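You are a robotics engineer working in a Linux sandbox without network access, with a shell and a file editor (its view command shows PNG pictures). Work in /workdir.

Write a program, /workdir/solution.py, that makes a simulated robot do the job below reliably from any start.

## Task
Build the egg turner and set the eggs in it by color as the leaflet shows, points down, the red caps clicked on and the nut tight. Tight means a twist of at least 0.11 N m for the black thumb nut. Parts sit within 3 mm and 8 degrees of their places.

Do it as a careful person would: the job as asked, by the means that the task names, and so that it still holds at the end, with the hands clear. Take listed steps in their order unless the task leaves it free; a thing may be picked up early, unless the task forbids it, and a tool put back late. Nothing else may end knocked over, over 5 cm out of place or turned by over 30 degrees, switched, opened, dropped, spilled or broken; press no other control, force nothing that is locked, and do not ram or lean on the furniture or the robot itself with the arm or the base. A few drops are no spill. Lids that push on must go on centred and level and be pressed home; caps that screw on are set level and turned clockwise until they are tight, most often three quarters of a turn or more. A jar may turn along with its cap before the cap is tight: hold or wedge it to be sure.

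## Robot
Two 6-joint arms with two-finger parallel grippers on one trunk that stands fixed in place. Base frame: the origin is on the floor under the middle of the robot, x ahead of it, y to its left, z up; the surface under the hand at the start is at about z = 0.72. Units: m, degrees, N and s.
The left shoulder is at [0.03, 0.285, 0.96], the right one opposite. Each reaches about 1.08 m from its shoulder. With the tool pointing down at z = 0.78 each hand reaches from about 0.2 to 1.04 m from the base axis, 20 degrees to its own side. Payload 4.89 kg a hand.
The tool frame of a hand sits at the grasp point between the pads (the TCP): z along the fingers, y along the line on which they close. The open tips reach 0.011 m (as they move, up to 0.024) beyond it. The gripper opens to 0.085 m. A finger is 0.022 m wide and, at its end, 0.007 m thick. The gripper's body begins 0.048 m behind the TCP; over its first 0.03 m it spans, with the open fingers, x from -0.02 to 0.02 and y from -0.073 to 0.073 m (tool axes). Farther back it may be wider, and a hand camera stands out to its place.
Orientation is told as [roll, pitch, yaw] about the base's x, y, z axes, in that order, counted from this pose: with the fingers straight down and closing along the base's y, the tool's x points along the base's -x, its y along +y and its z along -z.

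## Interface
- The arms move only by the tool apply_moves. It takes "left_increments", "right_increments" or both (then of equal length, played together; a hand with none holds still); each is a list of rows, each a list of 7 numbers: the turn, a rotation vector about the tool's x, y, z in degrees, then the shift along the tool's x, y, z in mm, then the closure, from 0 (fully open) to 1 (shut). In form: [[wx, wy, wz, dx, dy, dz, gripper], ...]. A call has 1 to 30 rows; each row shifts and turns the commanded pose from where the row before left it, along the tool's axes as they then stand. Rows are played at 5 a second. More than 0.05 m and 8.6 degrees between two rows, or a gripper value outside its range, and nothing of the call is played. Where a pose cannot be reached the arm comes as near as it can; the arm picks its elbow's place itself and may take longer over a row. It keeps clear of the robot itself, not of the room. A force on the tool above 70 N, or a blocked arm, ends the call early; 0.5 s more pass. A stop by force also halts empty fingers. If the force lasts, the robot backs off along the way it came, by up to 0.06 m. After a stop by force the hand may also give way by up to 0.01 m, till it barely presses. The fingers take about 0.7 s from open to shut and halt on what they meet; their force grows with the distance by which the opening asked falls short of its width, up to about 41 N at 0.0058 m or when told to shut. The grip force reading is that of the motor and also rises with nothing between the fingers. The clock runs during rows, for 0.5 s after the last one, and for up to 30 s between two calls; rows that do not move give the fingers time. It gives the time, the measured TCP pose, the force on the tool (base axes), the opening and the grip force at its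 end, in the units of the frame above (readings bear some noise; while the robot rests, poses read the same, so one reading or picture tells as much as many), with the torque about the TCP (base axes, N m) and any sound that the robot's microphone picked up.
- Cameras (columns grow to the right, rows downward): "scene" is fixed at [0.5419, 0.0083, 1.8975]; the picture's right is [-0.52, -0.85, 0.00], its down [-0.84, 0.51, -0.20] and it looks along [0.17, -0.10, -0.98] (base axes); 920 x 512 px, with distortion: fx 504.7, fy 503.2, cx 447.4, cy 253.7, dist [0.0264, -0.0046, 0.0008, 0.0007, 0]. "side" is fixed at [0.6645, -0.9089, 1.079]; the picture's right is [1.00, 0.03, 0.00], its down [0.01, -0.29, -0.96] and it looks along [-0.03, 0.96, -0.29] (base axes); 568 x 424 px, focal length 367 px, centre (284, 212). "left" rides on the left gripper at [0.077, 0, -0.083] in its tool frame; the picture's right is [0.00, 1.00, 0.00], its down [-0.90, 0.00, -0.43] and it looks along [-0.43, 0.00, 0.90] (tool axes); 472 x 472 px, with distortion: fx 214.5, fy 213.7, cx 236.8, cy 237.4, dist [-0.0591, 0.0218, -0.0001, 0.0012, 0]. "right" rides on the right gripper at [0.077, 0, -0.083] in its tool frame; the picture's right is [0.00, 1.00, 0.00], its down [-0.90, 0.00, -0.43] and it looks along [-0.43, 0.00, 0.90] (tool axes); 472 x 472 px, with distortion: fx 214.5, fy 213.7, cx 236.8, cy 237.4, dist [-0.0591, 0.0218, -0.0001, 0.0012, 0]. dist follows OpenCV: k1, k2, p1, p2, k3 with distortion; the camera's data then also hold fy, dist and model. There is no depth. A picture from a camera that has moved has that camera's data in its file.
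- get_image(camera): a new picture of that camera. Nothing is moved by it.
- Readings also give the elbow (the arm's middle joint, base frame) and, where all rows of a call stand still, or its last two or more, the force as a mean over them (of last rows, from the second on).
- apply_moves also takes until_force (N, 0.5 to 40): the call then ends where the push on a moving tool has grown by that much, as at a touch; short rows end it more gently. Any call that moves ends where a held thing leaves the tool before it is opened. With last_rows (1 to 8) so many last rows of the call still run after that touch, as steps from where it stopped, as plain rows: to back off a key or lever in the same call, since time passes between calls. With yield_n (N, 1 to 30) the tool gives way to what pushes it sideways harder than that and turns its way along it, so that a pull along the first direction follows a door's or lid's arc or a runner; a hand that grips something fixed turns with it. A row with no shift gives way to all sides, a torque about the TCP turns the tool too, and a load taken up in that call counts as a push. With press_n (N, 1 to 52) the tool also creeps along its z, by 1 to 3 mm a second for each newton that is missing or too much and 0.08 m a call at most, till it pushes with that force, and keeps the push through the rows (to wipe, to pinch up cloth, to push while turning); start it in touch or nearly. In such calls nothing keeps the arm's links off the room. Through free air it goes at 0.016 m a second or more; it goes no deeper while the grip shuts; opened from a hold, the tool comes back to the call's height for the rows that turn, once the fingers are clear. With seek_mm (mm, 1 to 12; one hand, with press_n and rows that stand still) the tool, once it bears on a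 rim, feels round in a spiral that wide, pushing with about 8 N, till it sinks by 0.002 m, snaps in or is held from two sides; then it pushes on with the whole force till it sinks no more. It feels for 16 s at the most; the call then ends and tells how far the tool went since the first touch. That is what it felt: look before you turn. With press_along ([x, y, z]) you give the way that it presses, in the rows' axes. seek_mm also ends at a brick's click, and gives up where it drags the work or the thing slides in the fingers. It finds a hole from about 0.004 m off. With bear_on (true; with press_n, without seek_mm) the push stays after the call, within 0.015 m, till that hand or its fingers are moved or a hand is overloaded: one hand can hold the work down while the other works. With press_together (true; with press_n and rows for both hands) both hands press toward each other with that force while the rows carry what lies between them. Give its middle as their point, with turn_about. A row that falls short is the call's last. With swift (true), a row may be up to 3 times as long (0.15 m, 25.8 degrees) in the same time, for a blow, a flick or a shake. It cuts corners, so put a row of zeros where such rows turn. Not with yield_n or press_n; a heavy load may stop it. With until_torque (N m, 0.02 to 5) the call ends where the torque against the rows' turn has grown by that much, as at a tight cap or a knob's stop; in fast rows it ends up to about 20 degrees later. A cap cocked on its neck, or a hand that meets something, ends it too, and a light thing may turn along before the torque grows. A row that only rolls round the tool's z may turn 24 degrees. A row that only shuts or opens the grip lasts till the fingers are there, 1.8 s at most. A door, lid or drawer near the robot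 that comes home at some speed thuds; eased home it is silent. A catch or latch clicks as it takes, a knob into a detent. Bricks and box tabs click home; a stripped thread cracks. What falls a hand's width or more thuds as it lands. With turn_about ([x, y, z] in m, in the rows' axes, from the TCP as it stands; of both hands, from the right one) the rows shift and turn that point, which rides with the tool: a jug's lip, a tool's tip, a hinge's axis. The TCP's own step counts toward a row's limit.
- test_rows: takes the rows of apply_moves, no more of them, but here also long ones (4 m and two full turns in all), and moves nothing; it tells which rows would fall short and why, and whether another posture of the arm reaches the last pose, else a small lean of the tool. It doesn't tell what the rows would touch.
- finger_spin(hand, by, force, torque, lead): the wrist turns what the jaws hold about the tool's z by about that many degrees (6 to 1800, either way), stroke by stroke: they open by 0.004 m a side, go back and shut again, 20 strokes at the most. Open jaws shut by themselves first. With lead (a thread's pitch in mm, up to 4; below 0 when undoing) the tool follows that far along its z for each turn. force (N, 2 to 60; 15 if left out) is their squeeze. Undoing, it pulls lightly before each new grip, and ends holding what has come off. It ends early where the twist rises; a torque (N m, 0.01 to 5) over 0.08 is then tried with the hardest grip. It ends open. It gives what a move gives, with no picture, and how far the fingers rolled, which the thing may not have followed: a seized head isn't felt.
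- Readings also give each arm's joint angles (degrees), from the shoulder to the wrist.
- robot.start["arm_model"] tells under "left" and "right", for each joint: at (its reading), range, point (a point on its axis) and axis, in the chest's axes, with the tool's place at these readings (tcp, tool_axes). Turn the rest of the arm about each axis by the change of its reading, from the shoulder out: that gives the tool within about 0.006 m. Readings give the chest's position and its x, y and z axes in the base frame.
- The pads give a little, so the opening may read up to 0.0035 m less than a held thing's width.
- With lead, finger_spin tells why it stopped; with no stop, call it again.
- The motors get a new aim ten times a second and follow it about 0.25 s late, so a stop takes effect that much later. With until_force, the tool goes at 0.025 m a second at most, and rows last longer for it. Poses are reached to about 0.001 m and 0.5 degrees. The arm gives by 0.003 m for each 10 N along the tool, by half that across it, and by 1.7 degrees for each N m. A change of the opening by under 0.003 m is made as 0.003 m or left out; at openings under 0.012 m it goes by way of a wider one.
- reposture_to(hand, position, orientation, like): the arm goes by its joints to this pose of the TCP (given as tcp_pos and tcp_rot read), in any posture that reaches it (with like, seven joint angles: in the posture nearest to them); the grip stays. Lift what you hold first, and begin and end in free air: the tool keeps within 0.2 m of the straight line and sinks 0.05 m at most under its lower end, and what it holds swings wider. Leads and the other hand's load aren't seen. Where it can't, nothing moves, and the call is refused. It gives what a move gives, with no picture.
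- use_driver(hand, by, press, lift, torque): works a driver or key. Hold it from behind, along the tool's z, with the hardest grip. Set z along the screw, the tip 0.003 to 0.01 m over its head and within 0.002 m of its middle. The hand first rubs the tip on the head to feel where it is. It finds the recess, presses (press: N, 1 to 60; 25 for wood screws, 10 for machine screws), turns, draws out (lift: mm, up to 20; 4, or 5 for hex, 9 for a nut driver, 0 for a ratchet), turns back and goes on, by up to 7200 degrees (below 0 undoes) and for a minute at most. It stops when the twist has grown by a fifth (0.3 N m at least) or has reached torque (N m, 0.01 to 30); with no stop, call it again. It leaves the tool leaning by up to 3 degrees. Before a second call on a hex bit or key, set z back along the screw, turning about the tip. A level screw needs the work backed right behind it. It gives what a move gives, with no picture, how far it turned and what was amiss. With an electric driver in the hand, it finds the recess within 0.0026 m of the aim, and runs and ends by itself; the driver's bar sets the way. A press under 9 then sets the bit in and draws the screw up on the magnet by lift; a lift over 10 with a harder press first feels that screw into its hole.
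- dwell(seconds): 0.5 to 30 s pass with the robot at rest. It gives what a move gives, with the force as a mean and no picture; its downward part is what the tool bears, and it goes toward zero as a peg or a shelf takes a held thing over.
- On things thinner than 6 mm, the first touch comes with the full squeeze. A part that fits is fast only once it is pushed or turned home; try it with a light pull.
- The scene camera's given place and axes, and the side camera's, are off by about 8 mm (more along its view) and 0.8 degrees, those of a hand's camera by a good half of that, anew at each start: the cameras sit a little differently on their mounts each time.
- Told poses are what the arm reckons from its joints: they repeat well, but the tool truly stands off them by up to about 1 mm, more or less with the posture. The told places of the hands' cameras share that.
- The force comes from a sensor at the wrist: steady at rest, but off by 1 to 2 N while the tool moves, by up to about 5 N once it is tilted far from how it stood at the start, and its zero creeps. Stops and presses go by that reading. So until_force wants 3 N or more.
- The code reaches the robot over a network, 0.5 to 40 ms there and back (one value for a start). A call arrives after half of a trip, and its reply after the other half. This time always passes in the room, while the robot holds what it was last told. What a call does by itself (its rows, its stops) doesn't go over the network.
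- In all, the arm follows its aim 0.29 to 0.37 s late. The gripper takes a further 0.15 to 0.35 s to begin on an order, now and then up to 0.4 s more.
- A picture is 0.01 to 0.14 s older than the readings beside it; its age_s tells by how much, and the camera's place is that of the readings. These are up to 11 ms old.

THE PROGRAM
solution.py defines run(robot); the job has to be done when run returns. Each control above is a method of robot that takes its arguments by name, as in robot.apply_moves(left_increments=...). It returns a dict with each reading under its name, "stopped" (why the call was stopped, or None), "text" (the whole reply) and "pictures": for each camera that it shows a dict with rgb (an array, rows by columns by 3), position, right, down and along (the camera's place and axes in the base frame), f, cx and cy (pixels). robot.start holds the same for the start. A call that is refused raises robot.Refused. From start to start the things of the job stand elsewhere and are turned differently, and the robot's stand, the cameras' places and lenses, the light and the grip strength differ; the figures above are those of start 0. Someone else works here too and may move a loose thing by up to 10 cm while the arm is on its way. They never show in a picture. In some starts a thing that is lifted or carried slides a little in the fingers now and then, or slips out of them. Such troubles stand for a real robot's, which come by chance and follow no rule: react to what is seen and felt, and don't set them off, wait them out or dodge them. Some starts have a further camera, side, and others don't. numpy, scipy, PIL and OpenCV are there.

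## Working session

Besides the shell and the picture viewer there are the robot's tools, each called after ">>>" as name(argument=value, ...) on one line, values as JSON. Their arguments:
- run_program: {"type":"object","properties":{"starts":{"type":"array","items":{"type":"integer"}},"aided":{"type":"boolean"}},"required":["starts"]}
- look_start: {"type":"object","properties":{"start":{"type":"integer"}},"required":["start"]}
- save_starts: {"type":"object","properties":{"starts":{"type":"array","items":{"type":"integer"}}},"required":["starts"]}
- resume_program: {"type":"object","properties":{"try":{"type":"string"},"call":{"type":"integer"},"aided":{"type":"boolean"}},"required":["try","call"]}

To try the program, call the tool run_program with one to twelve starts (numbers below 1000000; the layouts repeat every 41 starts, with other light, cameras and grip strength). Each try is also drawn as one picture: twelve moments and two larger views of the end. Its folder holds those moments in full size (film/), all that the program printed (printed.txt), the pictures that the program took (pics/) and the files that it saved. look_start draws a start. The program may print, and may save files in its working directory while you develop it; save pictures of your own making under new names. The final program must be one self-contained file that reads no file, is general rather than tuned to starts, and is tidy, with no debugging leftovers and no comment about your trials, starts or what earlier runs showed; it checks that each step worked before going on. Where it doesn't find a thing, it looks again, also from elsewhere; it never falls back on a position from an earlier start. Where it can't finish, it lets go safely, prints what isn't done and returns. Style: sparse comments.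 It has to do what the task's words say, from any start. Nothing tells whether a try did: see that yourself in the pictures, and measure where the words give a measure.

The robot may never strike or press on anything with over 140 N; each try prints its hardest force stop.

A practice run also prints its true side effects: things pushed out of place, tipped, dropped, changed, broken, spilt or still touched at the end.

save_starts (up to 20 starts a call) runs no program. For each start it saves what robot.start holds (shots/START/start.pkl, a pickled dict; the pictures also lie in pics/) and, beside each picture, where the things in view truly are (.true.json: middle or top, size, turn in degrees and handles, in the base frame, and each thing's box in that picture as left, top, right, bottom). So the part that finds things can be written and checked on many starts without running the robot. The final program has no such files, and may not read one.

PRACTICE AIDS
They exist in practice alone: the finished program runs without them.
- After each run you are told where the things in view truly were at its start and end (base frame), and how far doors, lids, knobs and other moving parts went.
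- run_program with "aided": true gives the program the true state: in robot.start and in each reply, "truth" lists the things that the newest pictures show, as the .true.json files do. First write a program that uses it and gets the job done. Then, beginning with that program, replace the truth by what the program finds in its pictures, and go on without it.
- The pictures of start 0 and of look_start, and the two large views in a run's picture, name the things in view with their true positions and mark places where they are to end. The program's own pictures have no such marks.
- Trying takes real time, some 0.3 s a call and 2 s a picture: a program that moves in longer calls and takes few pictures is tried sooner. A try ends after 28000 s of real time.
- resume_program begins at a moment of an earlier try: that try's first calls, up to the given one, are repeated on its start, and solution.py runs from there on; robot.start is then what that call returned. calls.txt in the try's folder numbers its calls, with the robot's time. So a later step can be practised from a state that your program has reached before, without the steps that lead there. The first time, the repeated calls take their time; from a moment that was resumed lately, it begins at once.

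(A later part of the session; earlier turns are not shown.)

```bash
cd /workdir; ls -la . src dev; wc -l src/*.py
```

```text
.:
total 68
drwxr-xr-x  8 agent agent  4096 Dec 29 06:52 .
drwxr-xr-x 22 root  root   4096 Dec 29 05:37 ..
drwxr-xr-x  2 agent agent  4096 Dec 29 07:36 dev
drwxr-xr-x  2 agent agent  4096 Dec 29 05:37 pics
drwxr-xr-x 11 agent agent  4096 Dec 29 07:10 runs
drwxr-xr-x 42 agent agent  4096 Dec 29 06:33 shots
-rw-r--r--  1 agent agent 21955 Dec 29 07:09 solution.py
drwxr-xr-x  2 agent agent  4096 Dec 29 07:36 src
drwxr-xr-x  3 agent agent  4096 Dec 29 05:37 start0
-rw-r--r--  1 agent agent  1034 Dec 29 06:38 stats.py
-rw-r--r--  1 agent agent   523 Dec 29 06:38 stats2.py

dev:
total 132
drwxr-xr-x 2 agent agent 4096 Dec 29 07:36 .
drwxr-xr-x 8 agent agent 4096 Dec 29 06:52 ..
-rw-r--r-- 1 agent agent 2774 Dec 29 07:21 col.py
-rw-r--r-- 1 agent agent  659 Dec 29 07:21 col2.py
-rw-r--r-- 1 agent agent  863 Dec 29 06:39 ex1.py
-rw-r--r-- 1 agent agent 3894 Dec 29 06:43 ex2.py
-rw-r--r-- 1 agent agent 2176 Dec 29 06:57 ex3.py
-rw-r--r-- 1 agent agent 2943 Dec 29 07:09 ex4.py
-rw-r--r-- 1 agent agent  744 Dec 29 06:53 f1.py
-rw-r--r-- 1 agent agent 1144 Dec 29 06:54 f2.py
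-rw-r--r-- 1 agent agent 1572 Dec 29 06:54 f3.py
-rw-r--r-- 1 agent agent 1088 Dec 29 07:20 f4.py
-rw-r--r-- 1 agent agent  466 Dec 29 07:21 f5.py
-rw-r--r-- 1 agent agent 3372 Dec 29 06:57 fitdims.py
-rw-r--r-- 1 agent agent 1040 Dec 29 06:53 frame.pkl
-rw-r--r-- 1 agent agent 1064 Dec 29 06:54 frame2.pkl
-rw-r--r-- 1 agent agent 1162 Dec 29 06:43 kin.py
-rw-r--r-- 1 agent agent 2339 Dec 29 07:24 lib.py
-rw-r--r-- 1 agent agent 1468 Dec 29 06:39 lib0.py
-rw-r--r-- 1 agent agent 2683 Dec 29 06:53 models.py
-rw-r--r-- 1 agent agent  651 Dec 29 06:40 mont.py
-rw-r--r-- 1 agent agent  786 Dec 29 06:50 show.py
-rw-r--r-- 1 agent agent 1123 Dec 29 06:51 t1.py
-rw-r--r-- 1 agent agent  664 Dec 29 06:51 t2.py
-rw-r--r-- 1 agent agent 1303 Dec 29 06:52 t3.py
-rw-r--r-- 1 agent agent 1178 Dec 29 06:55 t4.py
-rw-r--r-- 1 agent agent  459 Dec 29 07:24 v1.py
-rw-r--r-- 1 agent agent  829 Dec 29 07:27 v2.py
-rw-r--r-- 1 agent agent 3414 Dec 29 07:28 v3.py
-rw-r--r-- 1 agent agent 1365 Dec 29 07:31 v4.py
-rw-r--r-- 1 agent agent  622 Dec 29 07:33 v5.py
-rw-r--r-- 1 agent agent 1053 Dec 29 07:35 v6.py
-rw-r--r-- 1 agent agent  971 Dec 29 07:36 v7.py

src:
total 76
drwxr-xr-x 2 agent agent  4096 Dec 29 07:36 .
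drwxr-xr-x 8 agent agent  4096 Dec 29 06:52 ..
-rw-r--r-- 1 agent agent  9736 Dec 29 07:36 a_geometry.py
-rw-r--r-- 1 agent agent  4775 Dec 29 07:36 b_models.py
-rw-r--r-- 1 agent agent 17693 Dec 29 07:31 c_vision.py
-rw-r--r-- 1 agent agent  5770 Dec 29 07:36 d_arm.py
-rw-r--r-- 1 agent agent  7452 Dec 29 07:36 e_scene.py
-rw-r--r-- 1 agent agent 10052 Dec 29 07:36 f_plan.py
  272 src/a_geometry.py
  101 src/b_models.py
  331 src/c_vision.py
  123 src/d_arm.py
  146 src/e_scene.py
  207 src/f_plan.py
 1180 total
```

```bash
cd /workdir; cat src/a_geometry.py src/b_models.py
```

```text
"""Builds the egg turner as its leaflet shows and sets the eggs in it. Lengths are in mm, angles in degrees."""
import functools
import itertools

import cv2
import numpy as np
from scipy import ndimage
from scipy.spatial.transform import Rotation

TABLE = 720.0
X, Y, Z = np.eye(3)


# ---------------------------------------------------------------- geometry

def norm(v):
    return np.linalg.norm(v, axis=-1)


def unit(v):
    v = np.asarray(v, float)
    return v / np.maximum(norm(v), 1e-12)[..., None]


def turn(vector):
    return cv2.Rodrigues(np.radians(np.asarray(vector, float)))[0]


def turn_of(R):
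    return np.degrees(Rotation.from_matrix(R).as_rotvec())


def swing(a, b):
    """The shortest turn that takes direction a to direction b, as a rotation vector."""
    axis = np.cross(a, b)
    if norm(axis) < 1e-9:
        axis = np.cross(a, X if abs(a[0]) < 0.9 else Y)
    return unit(axis) * angle(a, b)


def angle(a, b):
    return np.degrees(np.arccos(np.clip(unit(a) @ unit(b), -1, 1)))


def wrap(a):
    return (a + 180.0) % 360.0 - 180.0


def pose(p=(0, 0, 0), R=None):
    T = np.eye(4)
    T[:3, 3] = p
    if R is not None:
        T[:3, :3] = R
    return T


def flat(x, y, z=TABLE, yaw=0.0):
    return pose((x, y, z), turn(Z * yaw))


def yaw_of(T):
    return np.degrees(np.arctan2(T[1, 0], T[0, 0]))


def inv(T):
    return pose(-T[:3, :3].T @ T[:3, 3], T[:3, :3].T)


def apply(T, P):
    return np.asarray(P, float) @ T[:3, :3].T + T[:3, 3]


def shifted(T, by):
    return pose(T[:3, 3] + by, T[:3, :3])


def twist(v):
    return pose(v[:3], turn(v[3:]))


def line(a, b, step):
    a, b = np.asarray(a, float), np.asarray(b, float)
    n = max(2, int(norm(b - a) / step + 0.37))
    return a + np.outer((np.arange(n) + 0.5) / n, b - a), np.tile(unit(b - a), (n, 1))


def circle(centre, radius, step):
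    n = max(12, int(2 * np.pi * radius / step + 0.37))
    a = (np.arange(n) + 0.5) * 2 * np.pi / n
    out = np.stack([np.cos(a), np.sin(a), 0 * a], 1)
    return np.asarray(centre, float) + radius * out, np.cross(Z, out)


def joined(pairs):
    return tuple(np.concatenate(column) for column in zip(*pairs))


def slab(o, d, lo, hi):
    d = np.where(np.abs(d) < 1e-9, 1e-9, d)
    a, b = (lo - o) / d, (hi - o) / d
    return np.minimum(a, b), np.maximum(a, b)


def round_span(o, D):
    """Where rays from o enter and leave the unit circle or sphere."""
    a, b = np.maximum((D * D).sum(1), 1e-12), D @ o
    root = b * b - a * (o @ o - 1)
    half = np.sqrt(np.maximum(root, 0))
    return np.where(root > 0, (-b - half) / a, np.inf), np.where(root > 0, (-b + half) / a, -np.inf)


class Box:
    def __init__(self, x, y, z, at=None):
        self.lo, self.hi = np.sort(np.array([x, y, z], float), 1).T
        self.at = np.eye(4) if at is None else at

    def hit(self, o, D):
        near, far = slab(o, D, self.lo, self.hi)
        t = near.max(1)
        return np.where((t < far.min(1)) & (t > 0), t, np.inf), np.eye(3)[near.argmax(1)]

    def edges(self, step):
        out = []
        for k in range(3):
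            for u, v in itertools.product((self.lo, self.hi), repeat=2):
                a = self.lo.copy()
                a[k - 1], a[k - 2] = u[k - 1], v[k - 2]
                b = a.copy()
                b[k] = self.hi[k]
                out.append(line(a, b, step))
        return out

    def outline(self, eye, step):
        return []

    def corners(self):
        return np.array(list(itertools.product(*zip(self.lo, self.hi))))

    def distance(self, P):
        q = np.maximum(self.lo - P, P - self.hi)
        return norm(np.maximum(q, 0)) + np.minimum(q.max(1), 0)


class Tube:
    def __init__(self, radius, z, at=None, bore=0.0, rims=None):
        self.radius, self.z, self.bore, self.rims = radius, sorted(z), bore, z if rims is None else rims
        self.at = np.eye(4) if at is None else at

    def hit(self, o, D):
        a, b = slab(o[2], D[:, 2], *self.z)
        c, d = round_span(o[:2] / self.radius, D[:, :2] / self.radius)
        t, end = np.maximum(a, c), np.minimum(b, d)
        if self.bore:
            e, f = round_span(o[:2] / self.bore, D[:, :2] / self.bore)
            t = np.where((t > e) & (t < f), f, t)
        t = np.where((t < end) & (t > 0), t, np.inf)
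        side = unit((o + D * np.minimum(t, 1e5)[:, None]) * (1, 1, 0))
        return t, np.where((t == a)[:, None], Z, side)

    def edges(self, step):
        return [circle(Z * z, r, step) for z in self.rims for r in (self.radius, self.bore) if r]

    def outline(self, eye, step):
        spread = np.arccos(min(1.0, self.radius / max(norm(eye[:2]), 1e-6)))
        spots = [self.radius * np.array([np.cos(a), np.sin(a)])
                 for a in np.arctan2(eye[1], eye[0]) + np.array([spread, -spread])]
        return [line([*s, self.z[0]], [*s, self.z[1]], step) for s in spots]

    def corners(self):
        return np.array(list(itertools.product(*[(-self.radius, self.radius)] * 2, self.z)))

    def distance(self, P):
        r = norm(P[:, :2])
        across = np.maximum(r - self.radius, self.bore - r) if self.bore else r - self.radius
        q = np.stack([across, np.maximum(self.z[0] - P[:, 2], P[:, 2] - self.z[1])], 1)
        return norm(np.maximum(q, 0)) + np.minimum(q.max(1), 0)


class Ovoid:
    """An egg about its middle, with its point toward -z."""

    def __init__(self, radius, half, taper):
        self.axes, self.taper, self.at = np.array([radius, radius, half]), taper, np.eye(4)

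    def surface(self, S):
        P = S * self.axes
        P[:, :2] *= 1 + self.taper * S[:, 2:]
        return P

    def hit(self, o, D):
        t = round_span(o / self.axes, D / self.axes)[0]
        return np.where(t > 0, t, np.inf), unit(o + D * np.minimum(t, 1e5)[:, None])

    def corners(self):
        return np.array(list(itertools.product((-1, 1), repeat=3))) * self.axes

    def rim(self, eye, count=72):
        """Points of the outline as seen from eye, with the outward normals there."""
        w = unit(eye / self.axes)
        around = circle((0, 0, 0), 1.0, 2 * np.pi / count)[0] @ turn(swing(Z, w)).T
        low, high = np.full(count, -0.6), np.full(count, 1.3)
        for _ in range(11):
            mid = (low + high) / 2
            S = around * np.cos(mid)[:, None] + np.outer(np.sin(mid), w)
            P, k = self.surface(S), 1 + self.taper * S[:, 2]
            N = S / self.axes
            N[:, :2] /= k[:, None]
            N[:, 2] -= (1 - S[:, 2] ** 2) * self.taper / (k * self.axes[2])
            facing = ((eye - P) * N).sum(1) > 0
            low, high = np.where(facing, low, mid), np.where(facing, mid, high)
        return P, unit(N)

    def distance(self, P):
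        k = 1 + self.taper * np.clip(P[:, 2:] / self.axes[2], -1, 1)
        S = np.hstack([P[:, :2] / k, P[:, 2:]]) / self.axes
        r = np.maximum(norm(S), 1e-6)
        return r * (r - 1) / np.maximum(norm(S / self.axes), 1e-9)


class Shape:
    """A body made of solids. Marks are edges on its surface that no solid has, such as holes."""

    def __init__(self, solids, marks=(), step=2.0):
        self.solids, self.step = solids, step
        self.backs = [inv(s.at) for s in solids]
        self.round = solids[0] if isinstance(solids[0], Ovoid) else None
        if self.round:
            self.points = self.round.surface(unit(np.random.default_rng(0).normal(size=(400, 3))))
        else:
            pairs = [(apply(s.at, P), T @ s.at[:3, :3].T) for s in solids for P, T in s.edges(step)]
            self.points, self.tangents = joined(pairs + list(marks))
            self.marked = np.arange(len(self.points)) >= sum(len(P) for P, _ in pairs)
        self.lo, self.hi = self.points.min(0) - 0.5, self.points.max(0) + 0.5
        self.centre = np.zeros(3) if self.round else (self.lo + self.hi) / 2
        self.radius = norm(self.points - self.centre).max() + 1
        self.recent = []

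    def hit(self, o, D):
        best, normal = np.full(len(D), np.inf), np.zeros_like(D)
        for solid, back in zip(self.solids, self.backs):
            t, n = solid.hit(apply(back, o), D @ back[:3, :3].T)
            nearer = t < best
            best[nearer], normal[nearer] = t[nearer], n[nearer] @ back[:3, :3]
        return best, normal

    def distance(self, P):
        return np.min([s.distance(apply(b, P)) for s, b in zip(self.solids, self.backs)], 0)

    def edges(self, eye):
        """The edge points seen from eye, the outward direction across each, and whether it is on the outline."""
        for earlier, edges in self.recent:
            if norm(eye - earlier) < 0.015 * norm(eye):
                return edges
        self.recent = [(eye, self.trace(eye))] + self.recent[:30]
        return self.recent[0][1]

    def trace(self, eye):
        if self.round:
            P, M = self.round.rim(eye)
            return P, M, np.ones(len(P), bool)
        sides = [(apply(s.at, P), T @ s.at[:3, :3].T) for s, b in zip(self.solids, self.backs)
                 for P, T in s.outline(apply(b, eye), self.step)]
        P, T = joined([(self.points, self.tangents)] + sides)
        M, far = unit(np.cross(T, P - eye)), norm(P - eye)
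        (ta, na), (tb, nb) = (self.hit(eye, unit(P + 0.1 * s * M - eye)) for s in (1, -1))
        nearest = np.minimum(ta, tb)
        marked = np.r_[self.marked, np.zeros(len(P) - len(self.marked), bool)]
        outer = np.isinf(ta) != np.isinf(tb)
        crease = (np.abs((na * nb).sum(1)) < 0.8) | (np.maximum(ta, tb) > far + 4)
        grazing = np.arange(len(P)) >= len(self.marked)
        seen = (nearest > far - 0.8 - 2 * grazing) & (nearest < far + 4) & (outer | crease | marked)
        return P[seen], np.where((ta < tb)[:, None], -M, M)[seen], outer[seen]


# ---------------------------------------------------------------- the things

SLOTS = (-35.0, 35.0, 105.0)
EGG_ORDER = ("white", "blue", "brown")
LINK_X, POCKET_Y, RING_X = 75.0, -105.0, 37.0
PLATE, CRADLE_SEAT, TRUNNION, PIN_TOP, STUD_TOP, BAR_SEAT, BAR_TOP = 6.0, 20.0, 35.0, 64.0, 76.0, 65.0, 72.0
EGG_IN_RING, EGG_IN_CUP = 24.3, 38.3
CUPS = [(x, y) for x in (-75.0, 0.0, 75.0) for y in (-37.5, 37.5)]
OPEN = 85.3


def frame_shape():
    solids = [Box((-94.4, 94.4), (-141.8, 141.8), (2.5, 6.4))]
    ends = np.r_[-65.2, np.add.outer(SLOTS, (-4.7, 4.7)).ravel(), 135.2].reshape(-1, 2)
    for s in (1, -1):
        solids += [Box((s * 79.6, s * 88.1), (-65.2, 135.2), (6.4, 51))]
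        solids += [Box((s * 79.6, s * 88.1), end, (51, 62)) for end in ends]
        solids += [Box(LINK_X + s * np.array([15.6, 19]), POCKET_Y + np.array([-24, 24]), (6.4, 22)),
                   Box(LINK_X + np.array([-15.6, 15.6]), POCKET_Y + s * np.array([20.6, 24]), (6.4, 22))]
    return Shape(solids, step=3.0)


def cradle_shape():
    solids = [Box((-15, 15), (-7, 7), (0, 8)), Tube(3, (45, PIN_TOP), pose(X * LINK_X))]
    for s in (1, -1):
        solids += [Tube(23, (0, 8), pose(X * s * RING_X), bore=17), Box((s * 59, s * 72), (-7, 7), (0, 8)),
                   Box((s * 72, s * 78), (-9, 9), (0, 45)), Tube(3.5, (s * 78, s * 94), pose(Z * TRUNNION, turn(Y * 90)))]
    return Shape(solids)


def finger_drop(opening):
    """How much farther the pads stand out than when the jaws are wide open."""
    return np.sqrt(57.5 ** 2 - (opening / 2 - 5.65) ** 2) - 44


def pad_boxes(opening):
    h, d = opening / 2, finger_drop(opening)
    return [Box((-9.7, 9.7), (s * (h - 0.35), s * (h + 7.85)), (d - 26.5, d + 11.05)) for s in (1, -1)]


@functools.lru_cache(None)
def gripper_shape(opening):
    h, d = opening / 2, finger_drop(opening)
    solids = pad_boxes(opening) + [Box((-21, 21), (-38, 38), (-98, -53)), Tube(40, (-190, -96))]
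    for s in (1, -1):
        solids += [Box((-8, 8), (s * (h + 7), s * (h + 14)), (d - 27, d - 6)),
                   Box((-14, 14), (s * (h + 2), s * (h + 31)), (d - 46, d - 26))]
        for a, b, half in (((0, s * 13.2, -77.5), (0, s * (h + 7.5), d - 33.5), 19.5),
                           ((0, s * (31.2 + 0.73 * h), d - 87), (0, s * (h + 25.5), d - 40), 14)):
            link = np.subtract(b, a)
            solids.append(Box((-half, half), (-6, 6), (-6, norm(link) + 6), pose(a, turn(swing(Z, link)))))
    return Shape(solids, step=4.0)


class Kind:
    """Period is the turn after which it looks the same (0: round); rests are the ways it can lie; above
    steel it has not its own colour."""

    def __init__(self, name, shape, colour, period, rests=(), steel=np.inf):
        self.name, self.shape, self.colour, self.period, self.steel = name, shape, colour, period, steel
        self.rests = []
        for R in map(turn, ((0, 0, 0), *rests)):
            self.rests.append(pose(Z * -(shape.points @ R[2]).min(), R))
        if not shape.round:
            self.rests[0] = np.eye(4)


EGG_SHAPE = Shape([Ovoid(21.4, 28.5, 0.07)])
PADS = Kind("pads", Shape(pad_boxes(OPEN), step=1.0), "black", 180)
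FRAME = Kind("frame", frame_shape(), "white", 180)
LEAFLET = Kind("leaflet", Shape([Box((0, 9), (-205, 205), (0, 300), pose(R=turn(Y * 30))),
                                 Box((5, 180), (-205, 205), (0, 3))], step=8.0), "white", 360)
BOARD = Kind("egg board", Shape([Box((-110, 110), (-72, 72), (0, 8))]
                                + [Tube(24, (8, 24), pose((x, y, 0)), bore=18) for x, y in CUPS], step=3.0), "board", 180)
CRADLE = Kind("cradle", cradle_shape(), "yellow", 180, [X * 110.7, X * -110.7], steel=45.1)
MOTOR = Kind("motor", Shape([Box((-20, 20), (-15, 15), (0, 53)), Tube(10, (53, 59)), Tube(3, (59, STUD_TOP))], step=1.5),
             "black", 180, [X * 90, Y * 90], steel=53.1)
BAR = Kind("link bar", Shape([Box((-114, 114), (-7, 7), (0, 7)), Box((-20, 20), (-3, 3), (7, 22))],
                             [circle((x, 0, 7), 3.75, 1.2) for x in (-105, -35, 35, 105)]), "navy", 180, [X * 90])
CAP = Kind("cap", Shape([Tube(8, (0, 12.5)), Tube(5, (12.5, 16), rims=(16,))], step=1.0), "red", 0, [X * 90, X * 180])
NUT = Kind("thumb nut", Shape([Tube(13, (0, 13), bore=3)], step=1.0), "black", 0, [X * 90])
EGGS = [Kind(colour + " egg", EGG_SHAPE, colour, 0, [X * 90]) for colour in EGG_ORDER]


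class Thing:
    def __init__(self, kind, at):
        self.kind, self.shape, self.at = kind, kind.shape, at
        self.seat, self.lost = None, False

    @property
    def middle(self):
        return apply(self.at, self.shape.centre)

    @property
    def lean(self):
        return angle(self.at[:3, 2], Z)

    def distance(self, P):
        return self.shape.distance(apply(inv(self.at), P))
```

```bash
cd /workdir; cat src/c_vision.py
```

```text
# ---------------------------------------------------------------- pictures

MOUNT = pose((77, 0, -83), Rotation.from_euler("xyz", [-25.5, 0, 90], degrees=True).as_matrix())

# Against the table's wood: log red/green, log blue/green, their spread, and the range of log brightness.
TINTS = {"wood": (0.02, -0.02, 0.14, -1.6, 0.8), "grey": (-0.33, 0.48, 0.15, -3.0, 2.0),
         "blue": (-0.68, 0.62, 0.14, -0.3, 2.0), "navy": (-0.9, 1.2, 0.2, -2.2, -0.3),
         "red": (0.9, 0.25, 0.22, -2.4, 0.0), "board": (0.25, 0.27, 0.15, -2.6, -1.1),
         "yellow": (-0.03, -0.75, 0.22, -1.2, 1.2)}


class Camera:
    """What is known of one hand's camera: how it truly sits on its mount and how it shows the wood."""

    def __init__(self):
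        self.fix, self.wood = np.eye(4), np.array([0.4, -0.54])


class View:
    def __init__(self, picture, camera, opening):
        self.image = np.asarray(picture["rgb"]).astype(np.float32)
        self.size = np.array(self.image.shape[1::-1])
        axes = np.array([picture["right"], picture["down"], picture["along"]], float).T
        self.told = pose(1000 * np.array(picture["position"]), Rotation.from_matrix(axes).as_matrix())
        self.f = np.array([picture["f"], picture.get("fy", picture["f"])], float)
        self.c = np.array([picture["cx"], picture["cy"]], float) - 0.5
        self.dist = np.array(picture.get("dist", np.zeros(5)), float)
        self.camera, self.opening = camera, opening
        self.tool = self.told @ inv(MOUNT)
        self.tints, self.maps, self.depths = self.against_wood(), {}, {}

    @property
    def at(self):
        return self.told @ self.camera.fix

    @property
    def eye(self):
        return self.at[:3, 3]

    def against_wood(self):
        logs = np.log(cv2.GaussianBlur(self.image, (0, 0), 0.7) + 4)
        tints = np.dstack([logs[..., 0] - logs[..., 1], logs[..., 2] - logs[..., 1], logs[..., 1]])
        some = tints[::3, ::3].reshape(-1, 3)
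        wood = np.r_[self.camera.wood, np.percentile(some[:, 2], 90) - 0.9]
        for reach in (0.3, 0.2, 0.12):
            near = (norm(some[:, :2] - wood[:2]) < reach) & (some[:, 2] > 3.2)
            if near.mean() > 0.02:
                wood = np.median(some[near], 0)
        self.camera.wood = (self.camera.wood + wood[:2]) / 2
        return tints - wood.astype(np.float32)

    def colour(self, name):
        """For each pixel, how likely it shows that colour."""
        if not self.maps:
            a, b, light = np.moveaxis(self.tints, 2, 0)
            costs = np.array([((a - ta) ** 2 + (b - tb) ** 2) / spread ** 2
                              + ((light - np.clip(light, low, high)) / 0.2) ** 2
                              for ta, tb, spread, low, high in TINTS.values()])
            odds = np.exp((costs.min(0) - costs) / 3)
            self.maps = dict(zip(TINTS, odds / odds.sum(0)))
            self.maps["white"] = self.maps["grey"] * np.clip((light + 0.8) / 0.7, 0, 1)
            self.maps["black"] = self.maps["grey"] * np.clip((0.4 - light) / 0.6, 0, 1)
            self.maps["table"] = self.maps["wood"] * (light > -0.8)
            warmth = cv2.GaussianBlur(a + 0.35 * b + 0.05 * light, (0, 0), 1.0)
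            self.maps["brown"] = self.maps["wood"] * np.clip(warmth / 0.11, 0, 1)
        return self.maps[name]

    def pixels(self, P):
        """Pixels of points given in the camera's frame."""
        x, y = (P[:, :2] / np.maximum(P[:, 2:], 1e-3)).T
        k1, k2, p1, p2, k3 = self.dist
        r = np.minimum(x * x + y * y, 4.0)
        gain = 1 + r * (k1 + r * (k2 + r * k3))
        bent = np.stack([x * gain + 2 * p1 * x * y + p2 * (r + 2 * x * x),
                         y * gain + 2 * p2 * x * y + p1 * (r + 2 * y * y)], 1)
        return bent * self.f + self.c

    def project(self, P):
        return self.pixels(apply(inv(self.at), np.atleast_2d(P)))

    def rays(self, uv):
        K = np.array([[self.f[0], 0, self.c[0]], [0, self.f[1], self.c[1]], [0, 0, 1]])
        q = cv2.undistortPoints(np.asarray(uv, float).reshape(-1, 1, 2), K, self.dist)[:, 0]
        return unit(np.c_[q, np.ones(len(q))]) @ self.at[:3, :3].T

    def inside(self, uv, margin=4):
        return ((uv > margin) & (uv < self.size - 1 - margin)).all(-1)

    def cover(self, things, grow=1):
        """A half-size picture of the distance to the nearest of the gripper and the things."""
        width, height = self.size // 2
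        depth = np.full((height, width), 1e4, np.float32)
        for shape, at in [(gripper_shape(round(self.opening)), self.tool)] + [(t.shape, t.at) for t in things]:
            key = (id(shape), np.round(inv(self.at) @ at, 4).tobytes())
            if key not in self.depths:
                self.depths = dict(list(self.depths.items())[-40:])
                self.depths[key] = self.depth_of(shape, at, width, height)
            depth = np.minimum(depth, self.depths[key])
        return cv2.erode(depth, np.ones((2 * grow + 1,) * 2, np.uint8))

    def depth_of(self, shape, at, width, height):
        depth = np.full((height, width), 1e4, np.float32)
        for solid, back in zip(shape.solids, shape.backs):
            P = apply(inv(self.at) @ at @ solid.at, solid.corners())
            if P[:, 2].max() < 1:
                continue
            uv = self.pixels(P) / 2
            lo = np.clip(uv.min(0) - 4, 0, (width, height)).astype(int) if P[:, 2].min() > 1 else (0, 0)
            hi = np.clip(uv.max(0) + 5, 0, (width, height)).astype(int) if P[:, 2].min() > 1 else (width, height)
            window = depth[lo[1]:hi[1], lo[0]:hi[0]]
            if window.size:
                local = back @ inv(at)
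                D = self.rays(2 * np.dstack(np.meshgrid(range(lo[0], hi[0]), range(lo[1], hi[1]))))
                t = solid.hit(apply(local, self.eye), D @ local[:3, :3].T)[0]
                np.minimum(window, t.reshape(window.shape), out=window, casting="unsafe")
        return depth

    def shows(self, P, cover):
        """Which points of the room are in the picture and not hidden, and their pixels."""
        local = apply(inv(self.at), P)
        uv = self.pixels(local)
        free = sample(cover, uv / 2, cv2.INTER_NEAREST) > norm(local) - 2.5
        return free & self.inside(uv) & (local[:, 2] > 20), uv


def sample(image, uv, how=cv2.INTER_LINEAR):
    uv = np.asarray(uv, np.float32)
    grid = uv.reshape(-1, 2)
    grid = np.vstack([grid, np.zeros((256 - len(grid) % 256, 2), np.float32)]).reshape(-1, 256, 2)
    out = cv2.remap(image, grid, None, how, borderMode=cv2.BORDER_REPLICATE)
    return out.reshape(-1, *image.shape[2:])[:uv.size // 2].reshape(*uv.shape[:-1], *image.shape[2:])


class Edges:
    """A thing's edges in one view, each paired with the picture's edge nearest across it."""

    def __init__(self, view, thing, cover, reach):
        self.view, back = view, inv(view.at)
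        reach = round(2 * reach) / 2
        P, M, outer = thing.shape.edges(apply(inv(thing.at), view.eye))
        self.count = outer.sum()
        keep = (outer | (reach < 3)) & view.shows(apply(thing.at, P), cover)[0]
        self.points, self.outer = P[keep], outer[keep]
        self.tinted = self.outer & (self.points[:, 2] < thing.kind.steel)
        P, M = apply(back @ thing.at, self.points), M[keep] @ (back @ thing.at)[:3, :3].T
        uv = view.pixels(P)
        along = unit(view.pixels(P + 0.2 * unit(np.cross(M, P))) - uv)
        n = np.stack([-along[:, 1], along[:, 0]], 1)
        n *= np.sign(((view.pixels(P + 0.2 * M) - uv) * n).sum(1))[:, None]
        t = np.arange(-reach - 2, reach + 2.01, 0.5)
        grid = uv[:, None] + t[:, None] * n[:, None]
        profile = sum(sample(view.image, grid + s * along[:, None]) for s in (-0.8, 0, 0.8)) / 3
        slope = 2 * norm(ndimage.gaussian_filter1d(profile, 1.2, axis=1, order=1, mode="nearest"))
        slope *= 120 / (profile.mean((1, 2))[:, None] + 40)
        own = sample(view.colour(thing.kind.colour), grid)
        step = own[:, :-8] - own[:, 8:]
        peak = (slope[:, 4:-4] >= slope[:, 3:-5]) & (slope[:, 4:-4] > slope[:, 5:-3])
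        score = np.sqrt(slope[:, 4:-4]) * peak * np.exp(-0.5 * (t[4:-4] / reach) ** 2)
        score *= np.where(self.tinted[:, None], np.clip(step, 0.1, 1), 1)
        rows, k = np.arange(len(P)), score.argmax(1)
        a, b, c = (slope[rows, k + j] for j in (3, 4, 5))
        self.offset = t[k + 4] + 0.25 * np.clip((a - c) / np.minimum(a - 2 * b + c, -1e-6), -1, 1)
        self.found, self.normal = uv + self.offset[:, None] * n, n
        self.strength, self.step = b * (score[rows, k] > 0), step[rows, k]
        self.weight = np.clip(self.strength / 8 - 0.2, 0, 1) * np.where(self.tinted, np.clip(2 * self.step, 0.3, 1), 0.5)
        self.weight *= np.minimum(1, thing.shape.step * view.f[0] / norm(P) / 1.5)
        self.scale = np.full(len(P), max(0.35, reach / 4))

    def terms(self, at):
        """Misses in pixels, and their rates for shifts and turns of the thing (room axes) and of the camera."""
        view = self.view
        W = apply(at, self.points)
        P = apply(inv(view.at), W)
        uv = view.pixels(P)
        g = np.stack([((view.pixels(P + 0.01 * e) - uv) * self.normal).sum(1) * 100 for e in (X, Y, Z)], 1)
        G = g @ view.at[:3, :3].T
        return (((uv - self.found) * self.normal).sum(1), np.hstack([G, np.radians(np.cross(W - at[:3, 3], G))]),
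                -np.hstack([g, np.radians(np.cross(P, g))]))


def robust_step(J, miss, weight, prior, gone, scale):
    step = np.zeros(len(gone))
    for _ in range(6):
        w = weight / (1 + ((miss + J @ step) / scale) ** 2)
        H = (J.T * w) @ J + prior
        step = -np.linalg.solve(H, (J.T * w) @ miss + prior @ gone)
    return step, H


def moved(T, by):
    return pose(T[:3, 3] + by[:3], turn(by[3:]) @ T[:3, :3])


def stiffness(give, axes=np.eye(3)):
    both = np.kron(np.eye(2), axes)
    return both @ np.diag(1 / np.asarray(give, float) ** 2) @ both.T


FLAT = stiffness((30, 30, 0.3, 0.02, 0.02, 30))
LOOSE = stiffness((30, 30, 30, 40, 40, 40))


def reach_in(view, thing, doubt):
    return float(np.clip(doubt * view.f[0] / norm(thing.middle - view.eye), 1.5, 14))


def doubts(doubt):
    return [*np.geomspace(doubt, 1.0, int(np.log(doubt) / 0.45) + 2), 0.8]


class Fit:
    """Moves a copy of the thing, about doubt off, till its edges lie on those in the pictures."""

    def __init__(self, thing, views, prior, doubt, others=(), covers=None):
        self.thing, gone = Thing(thing.kind, thing.at), np.zeros(6)
        covers = covers or [v.cover([t for t in others if t is not thing]) for v in views]
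        for off in doubts(doubt):
            self.edges = [Edges(v, self.thing, c, reach_in(v, thing, off)) for v, c in zip(views, covers)]
            miss, J, _ = joined(e.terms(self.at) for e in self.edges)
            weight, scale = joined((e.weight, e.scale) for e in self.edges)
            step, H = robust_step(J, miss, weight, prior, gone, scale)
            self.thing.at, gone = moved(self.at, step), gone + step
        miss += J @ step
        tinted, contrast, strength = joined((e.tinted, e.step, e.strength) for e in self.edges)
        good = np.exp(-0.5 * (miss / 0.7) ** 2) * np.clip(strength / 3 - 0.5, 0, 1)
        self.seen = sum(e.outer.sum() / max(e.count, 1) for e in self.edges)
        self.sharp = good[tinted].sum() / (tinted.sum() + 3)
        self.score = (good * np.clip(contrast / 0.35, 0, 1))[tinted].sum() / (tinted.sum() + 3)
        self.cost = weight @ np.log1p((miss / 0.35) ** 2) / max(weight.sum(), 1e-6)
        self.doubt = np.sqrt(np.diag(np.linalg.inv(H)))

    @property
    def at(self):
        return self.thing.at


def calibrate(camera, views, frame, others=()):
    """Finds how the camera sits, from the frame and the open pads in views at several rolls. Gives the frame's fit."""
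    frame, gone = Thing(frame.kind, frame.at), np.zeros(12)
    prior = np.diag(1 / np.array([30, 30, 0.3, 0.01, 0.01, 30, 6, 6, 6, 0.6, 0.6, 0.6]) ** 2)
    gone[2:5] = frame.at[2, 3] - TABLE, *swing(Z, frame.at[:3, 2])[:2]
    gone[6:] = *camera.fix[:3, 3], *turn_of(camera.fix[:3, :3])
    for off in (14, 12, 9, 6, 4, 2.5, 1.5, 1, 1):
        terms = []
        for view in views:
            cover = view.cover(others, 2 + 2 * (off > 6))
            edges = Edges(view, frame, cover, reach_in(view, frame, off))
            terms.append((*edges.terms(frame.at), edges.weight, edges.scale))
            if off < 3:
                pads = Edges(view, Thing(PADS, view.tool), np.full_like(cover, 1e4), 1.5 * off)
                miss, J, K = pads.terms(view.tool)
                terms.append((miss, 0 * J, K, 0.4 * pads.weight * pads.outer * (pads.points[:, 2] > -8), pads.scale))
        miss, J, K, weight, scale = joined(terms)
        step = robust_step(np.hstack([J, K]), miss, weight, prior, gone, scale)[0]
        frame.at, camera.fix, gone = moved(frame.at, step[:6]), camera.fix @ twist(step[6:]), gone + step
    return Fit(frame, views, FLAT, 1.5, others)


class Sweep:
    """The views laid onto level planes over a patch of the table, in which to look for a kind of thing."""

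    def __init__(self, views, things, lo, hi, cell=3.0):
        self.views, self.lo, self.cell = views, np.asarray(lo, float), cell
        self.xy = np.dstack(np.meshgrid(*(np.arange(a, b, cell) for a, b in zip(lo, hi)), indexing="ij"))
        self.covers, self.planes = [v.cover(things, 2) for v in views], {}

    def layer(self, colour, z):
        """The mean and the least of that colour over the views, less a half; zero where nothing is seen."""
        shape = self.xy.shape[:2]
        if z not in self.planes:
            P = np.c_[self.xy.reshape(-1, 2), np.full(np.prod(shape), TABLE + z)]
            self.planes[z] = [(seen.reshape(shape) * (300 / norm(P - v.eye).reshape(shape)).astype(np.float32) ** 2,
                               uv.reshape(*shape, 2).astype(np.float32))
                              for v, cover in zip(self.views, self.covers) for seen, uv in [v.shows(P, cover)]]
        weights = np.array([w for w, _ in self.planes[z]])
        values = np.array([cv2.remap(v.colour(colour), uv, None, cv2.INTER_LINEAR) - 0.5
                           for v, (_, uv) in zip(self.views, self.planes[z])])
        total = weights.sum(0)
        least = np.where(weights > 0, values, 0.5).min(0) * (total > 0)
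        return ((weights * values).sum(0) / (total + 1e-6)).astype(np.float32), least.astype(np.float32)

    def table(self, near):
        """Corners of the wood that is seen in one piece around that point."""
        wood = ndimage.binary_opening(self.layer("table", 0)[0] > 0.1, iterations=int(12 / self.cell) + 1)
        labels, count = ndimage.label(wood)
        around = np.bincount(labels[norm(self.xy - near[:2]) < 300], minlength=count + 1)
        around[0] = 0
        points = self.xy[np.isin(labels, np.flatnonzero(around * self.cell ** 2 > 3000))]
        return cv2.convexHull(points.astype(np.float32))[:, 0] if len(points) else np.zeros((0, 2), np.float32)

    def within(self, corners):
        mask = np.zeros(self.xy.shape[:2], np.uint8)
        cv2.fillConvexPoly(mask, np.round((corners - self.lo)[:, ::-1] / self.cell).astype(np.int32), 1)
        return mask > 0

    def stencil(self, kind, at, z, rim):
        n = int((kind.shape.radius + norm(apply(at, kind.shape.centre)[:2]) + rim) / self.cell) + 2
        xy = np.dstack(np.meshgrid(*[np.arange(-n, n + 1) * self.cell] * 2, indexing="ij")).reshape(-1, 2)
        P = apply(inv(at), np.c_[xy, np.full(len(xy), z)])
        d = kind.shape.distance(P).reshape(2 * n + 1, -1)
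        inner = (d < 0.1) & (P[:, 2] < kind.steel).reshape(d.shape)
        gap = cv2.distanceTransform((d >= 0.1).astype(np.uint8), cv2.DIST_L2, 3) * self.cell
        return inner.astype(np.float32), ((gap > 0) & (gap <= rim)).astype(np.float32)

    def search(self, kind, rests, heights, count, where=None, rim=9.0):
        """The likeliest poses, best first, each with its match from -1 to 1."""
        layers = [self.layer(kind.colour, z) for z in heights]
        best, poses, which = np.full(self.xy.shape[:2], -2, np.float32), [], np.zeros(self.xy.shape[:2], int)
        for rest in rests:
            stencils = [self.stencil(kind, rest, z, rim) for z in heights]
            inner, outer = (sum(s[k].sum() for s in stencils) for k in (0, 1))
            period = kind.period if rest[2, 2] > 0.9 else 360 if kind is CRADLE or kind is BAR else 180
            span = (-40, 41) if kind is LEAFLET else (0, period or 1)
            for yaw in np.arange(*span, np.clip(600 / kind.shape.radius, 4, 30)):
                score = 0
                for (mean, least), (a, b) in zip(layers, stencils):
                    if a.any():
                        spin = cv2.getRotationMatrix2D((len(a) // 2,) * 2, float(yaw), 1)
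                        a, b = (cv2.warpAffine(k, spin, k.shape) for k in (a / inner, b / outer))
                        score = score + cv2.filter2D(mean, -1, a, borderType=cv2.BORDER_CONSTANT) \
                            - cv2.filter2D(least, -1, b, borderType=cv2.BORDER_CONSTANT)
                which[score > best], best = len(poses), np.maximum(best, score)
                poses.append(flat(0, 0, TABLE, yaw) @ rest)
        if where is not None:
            best[~where] = -2
        apart = 2 * int(min(kind.shape.radius, 30) * 0.8 / self.cell) + 1
        peaks = np.argwhere((best == ndimage.maximum_filter(best, apart)) & (best > 0.1))
        peaks = sorted(map(tuple, peaks), key=lambda p: -best[p])[:count]
        return [(Thing(kind, shifted(poses[which[p]], (*self.xy[p], 0))), float(best[p])) for p in peaks]
```

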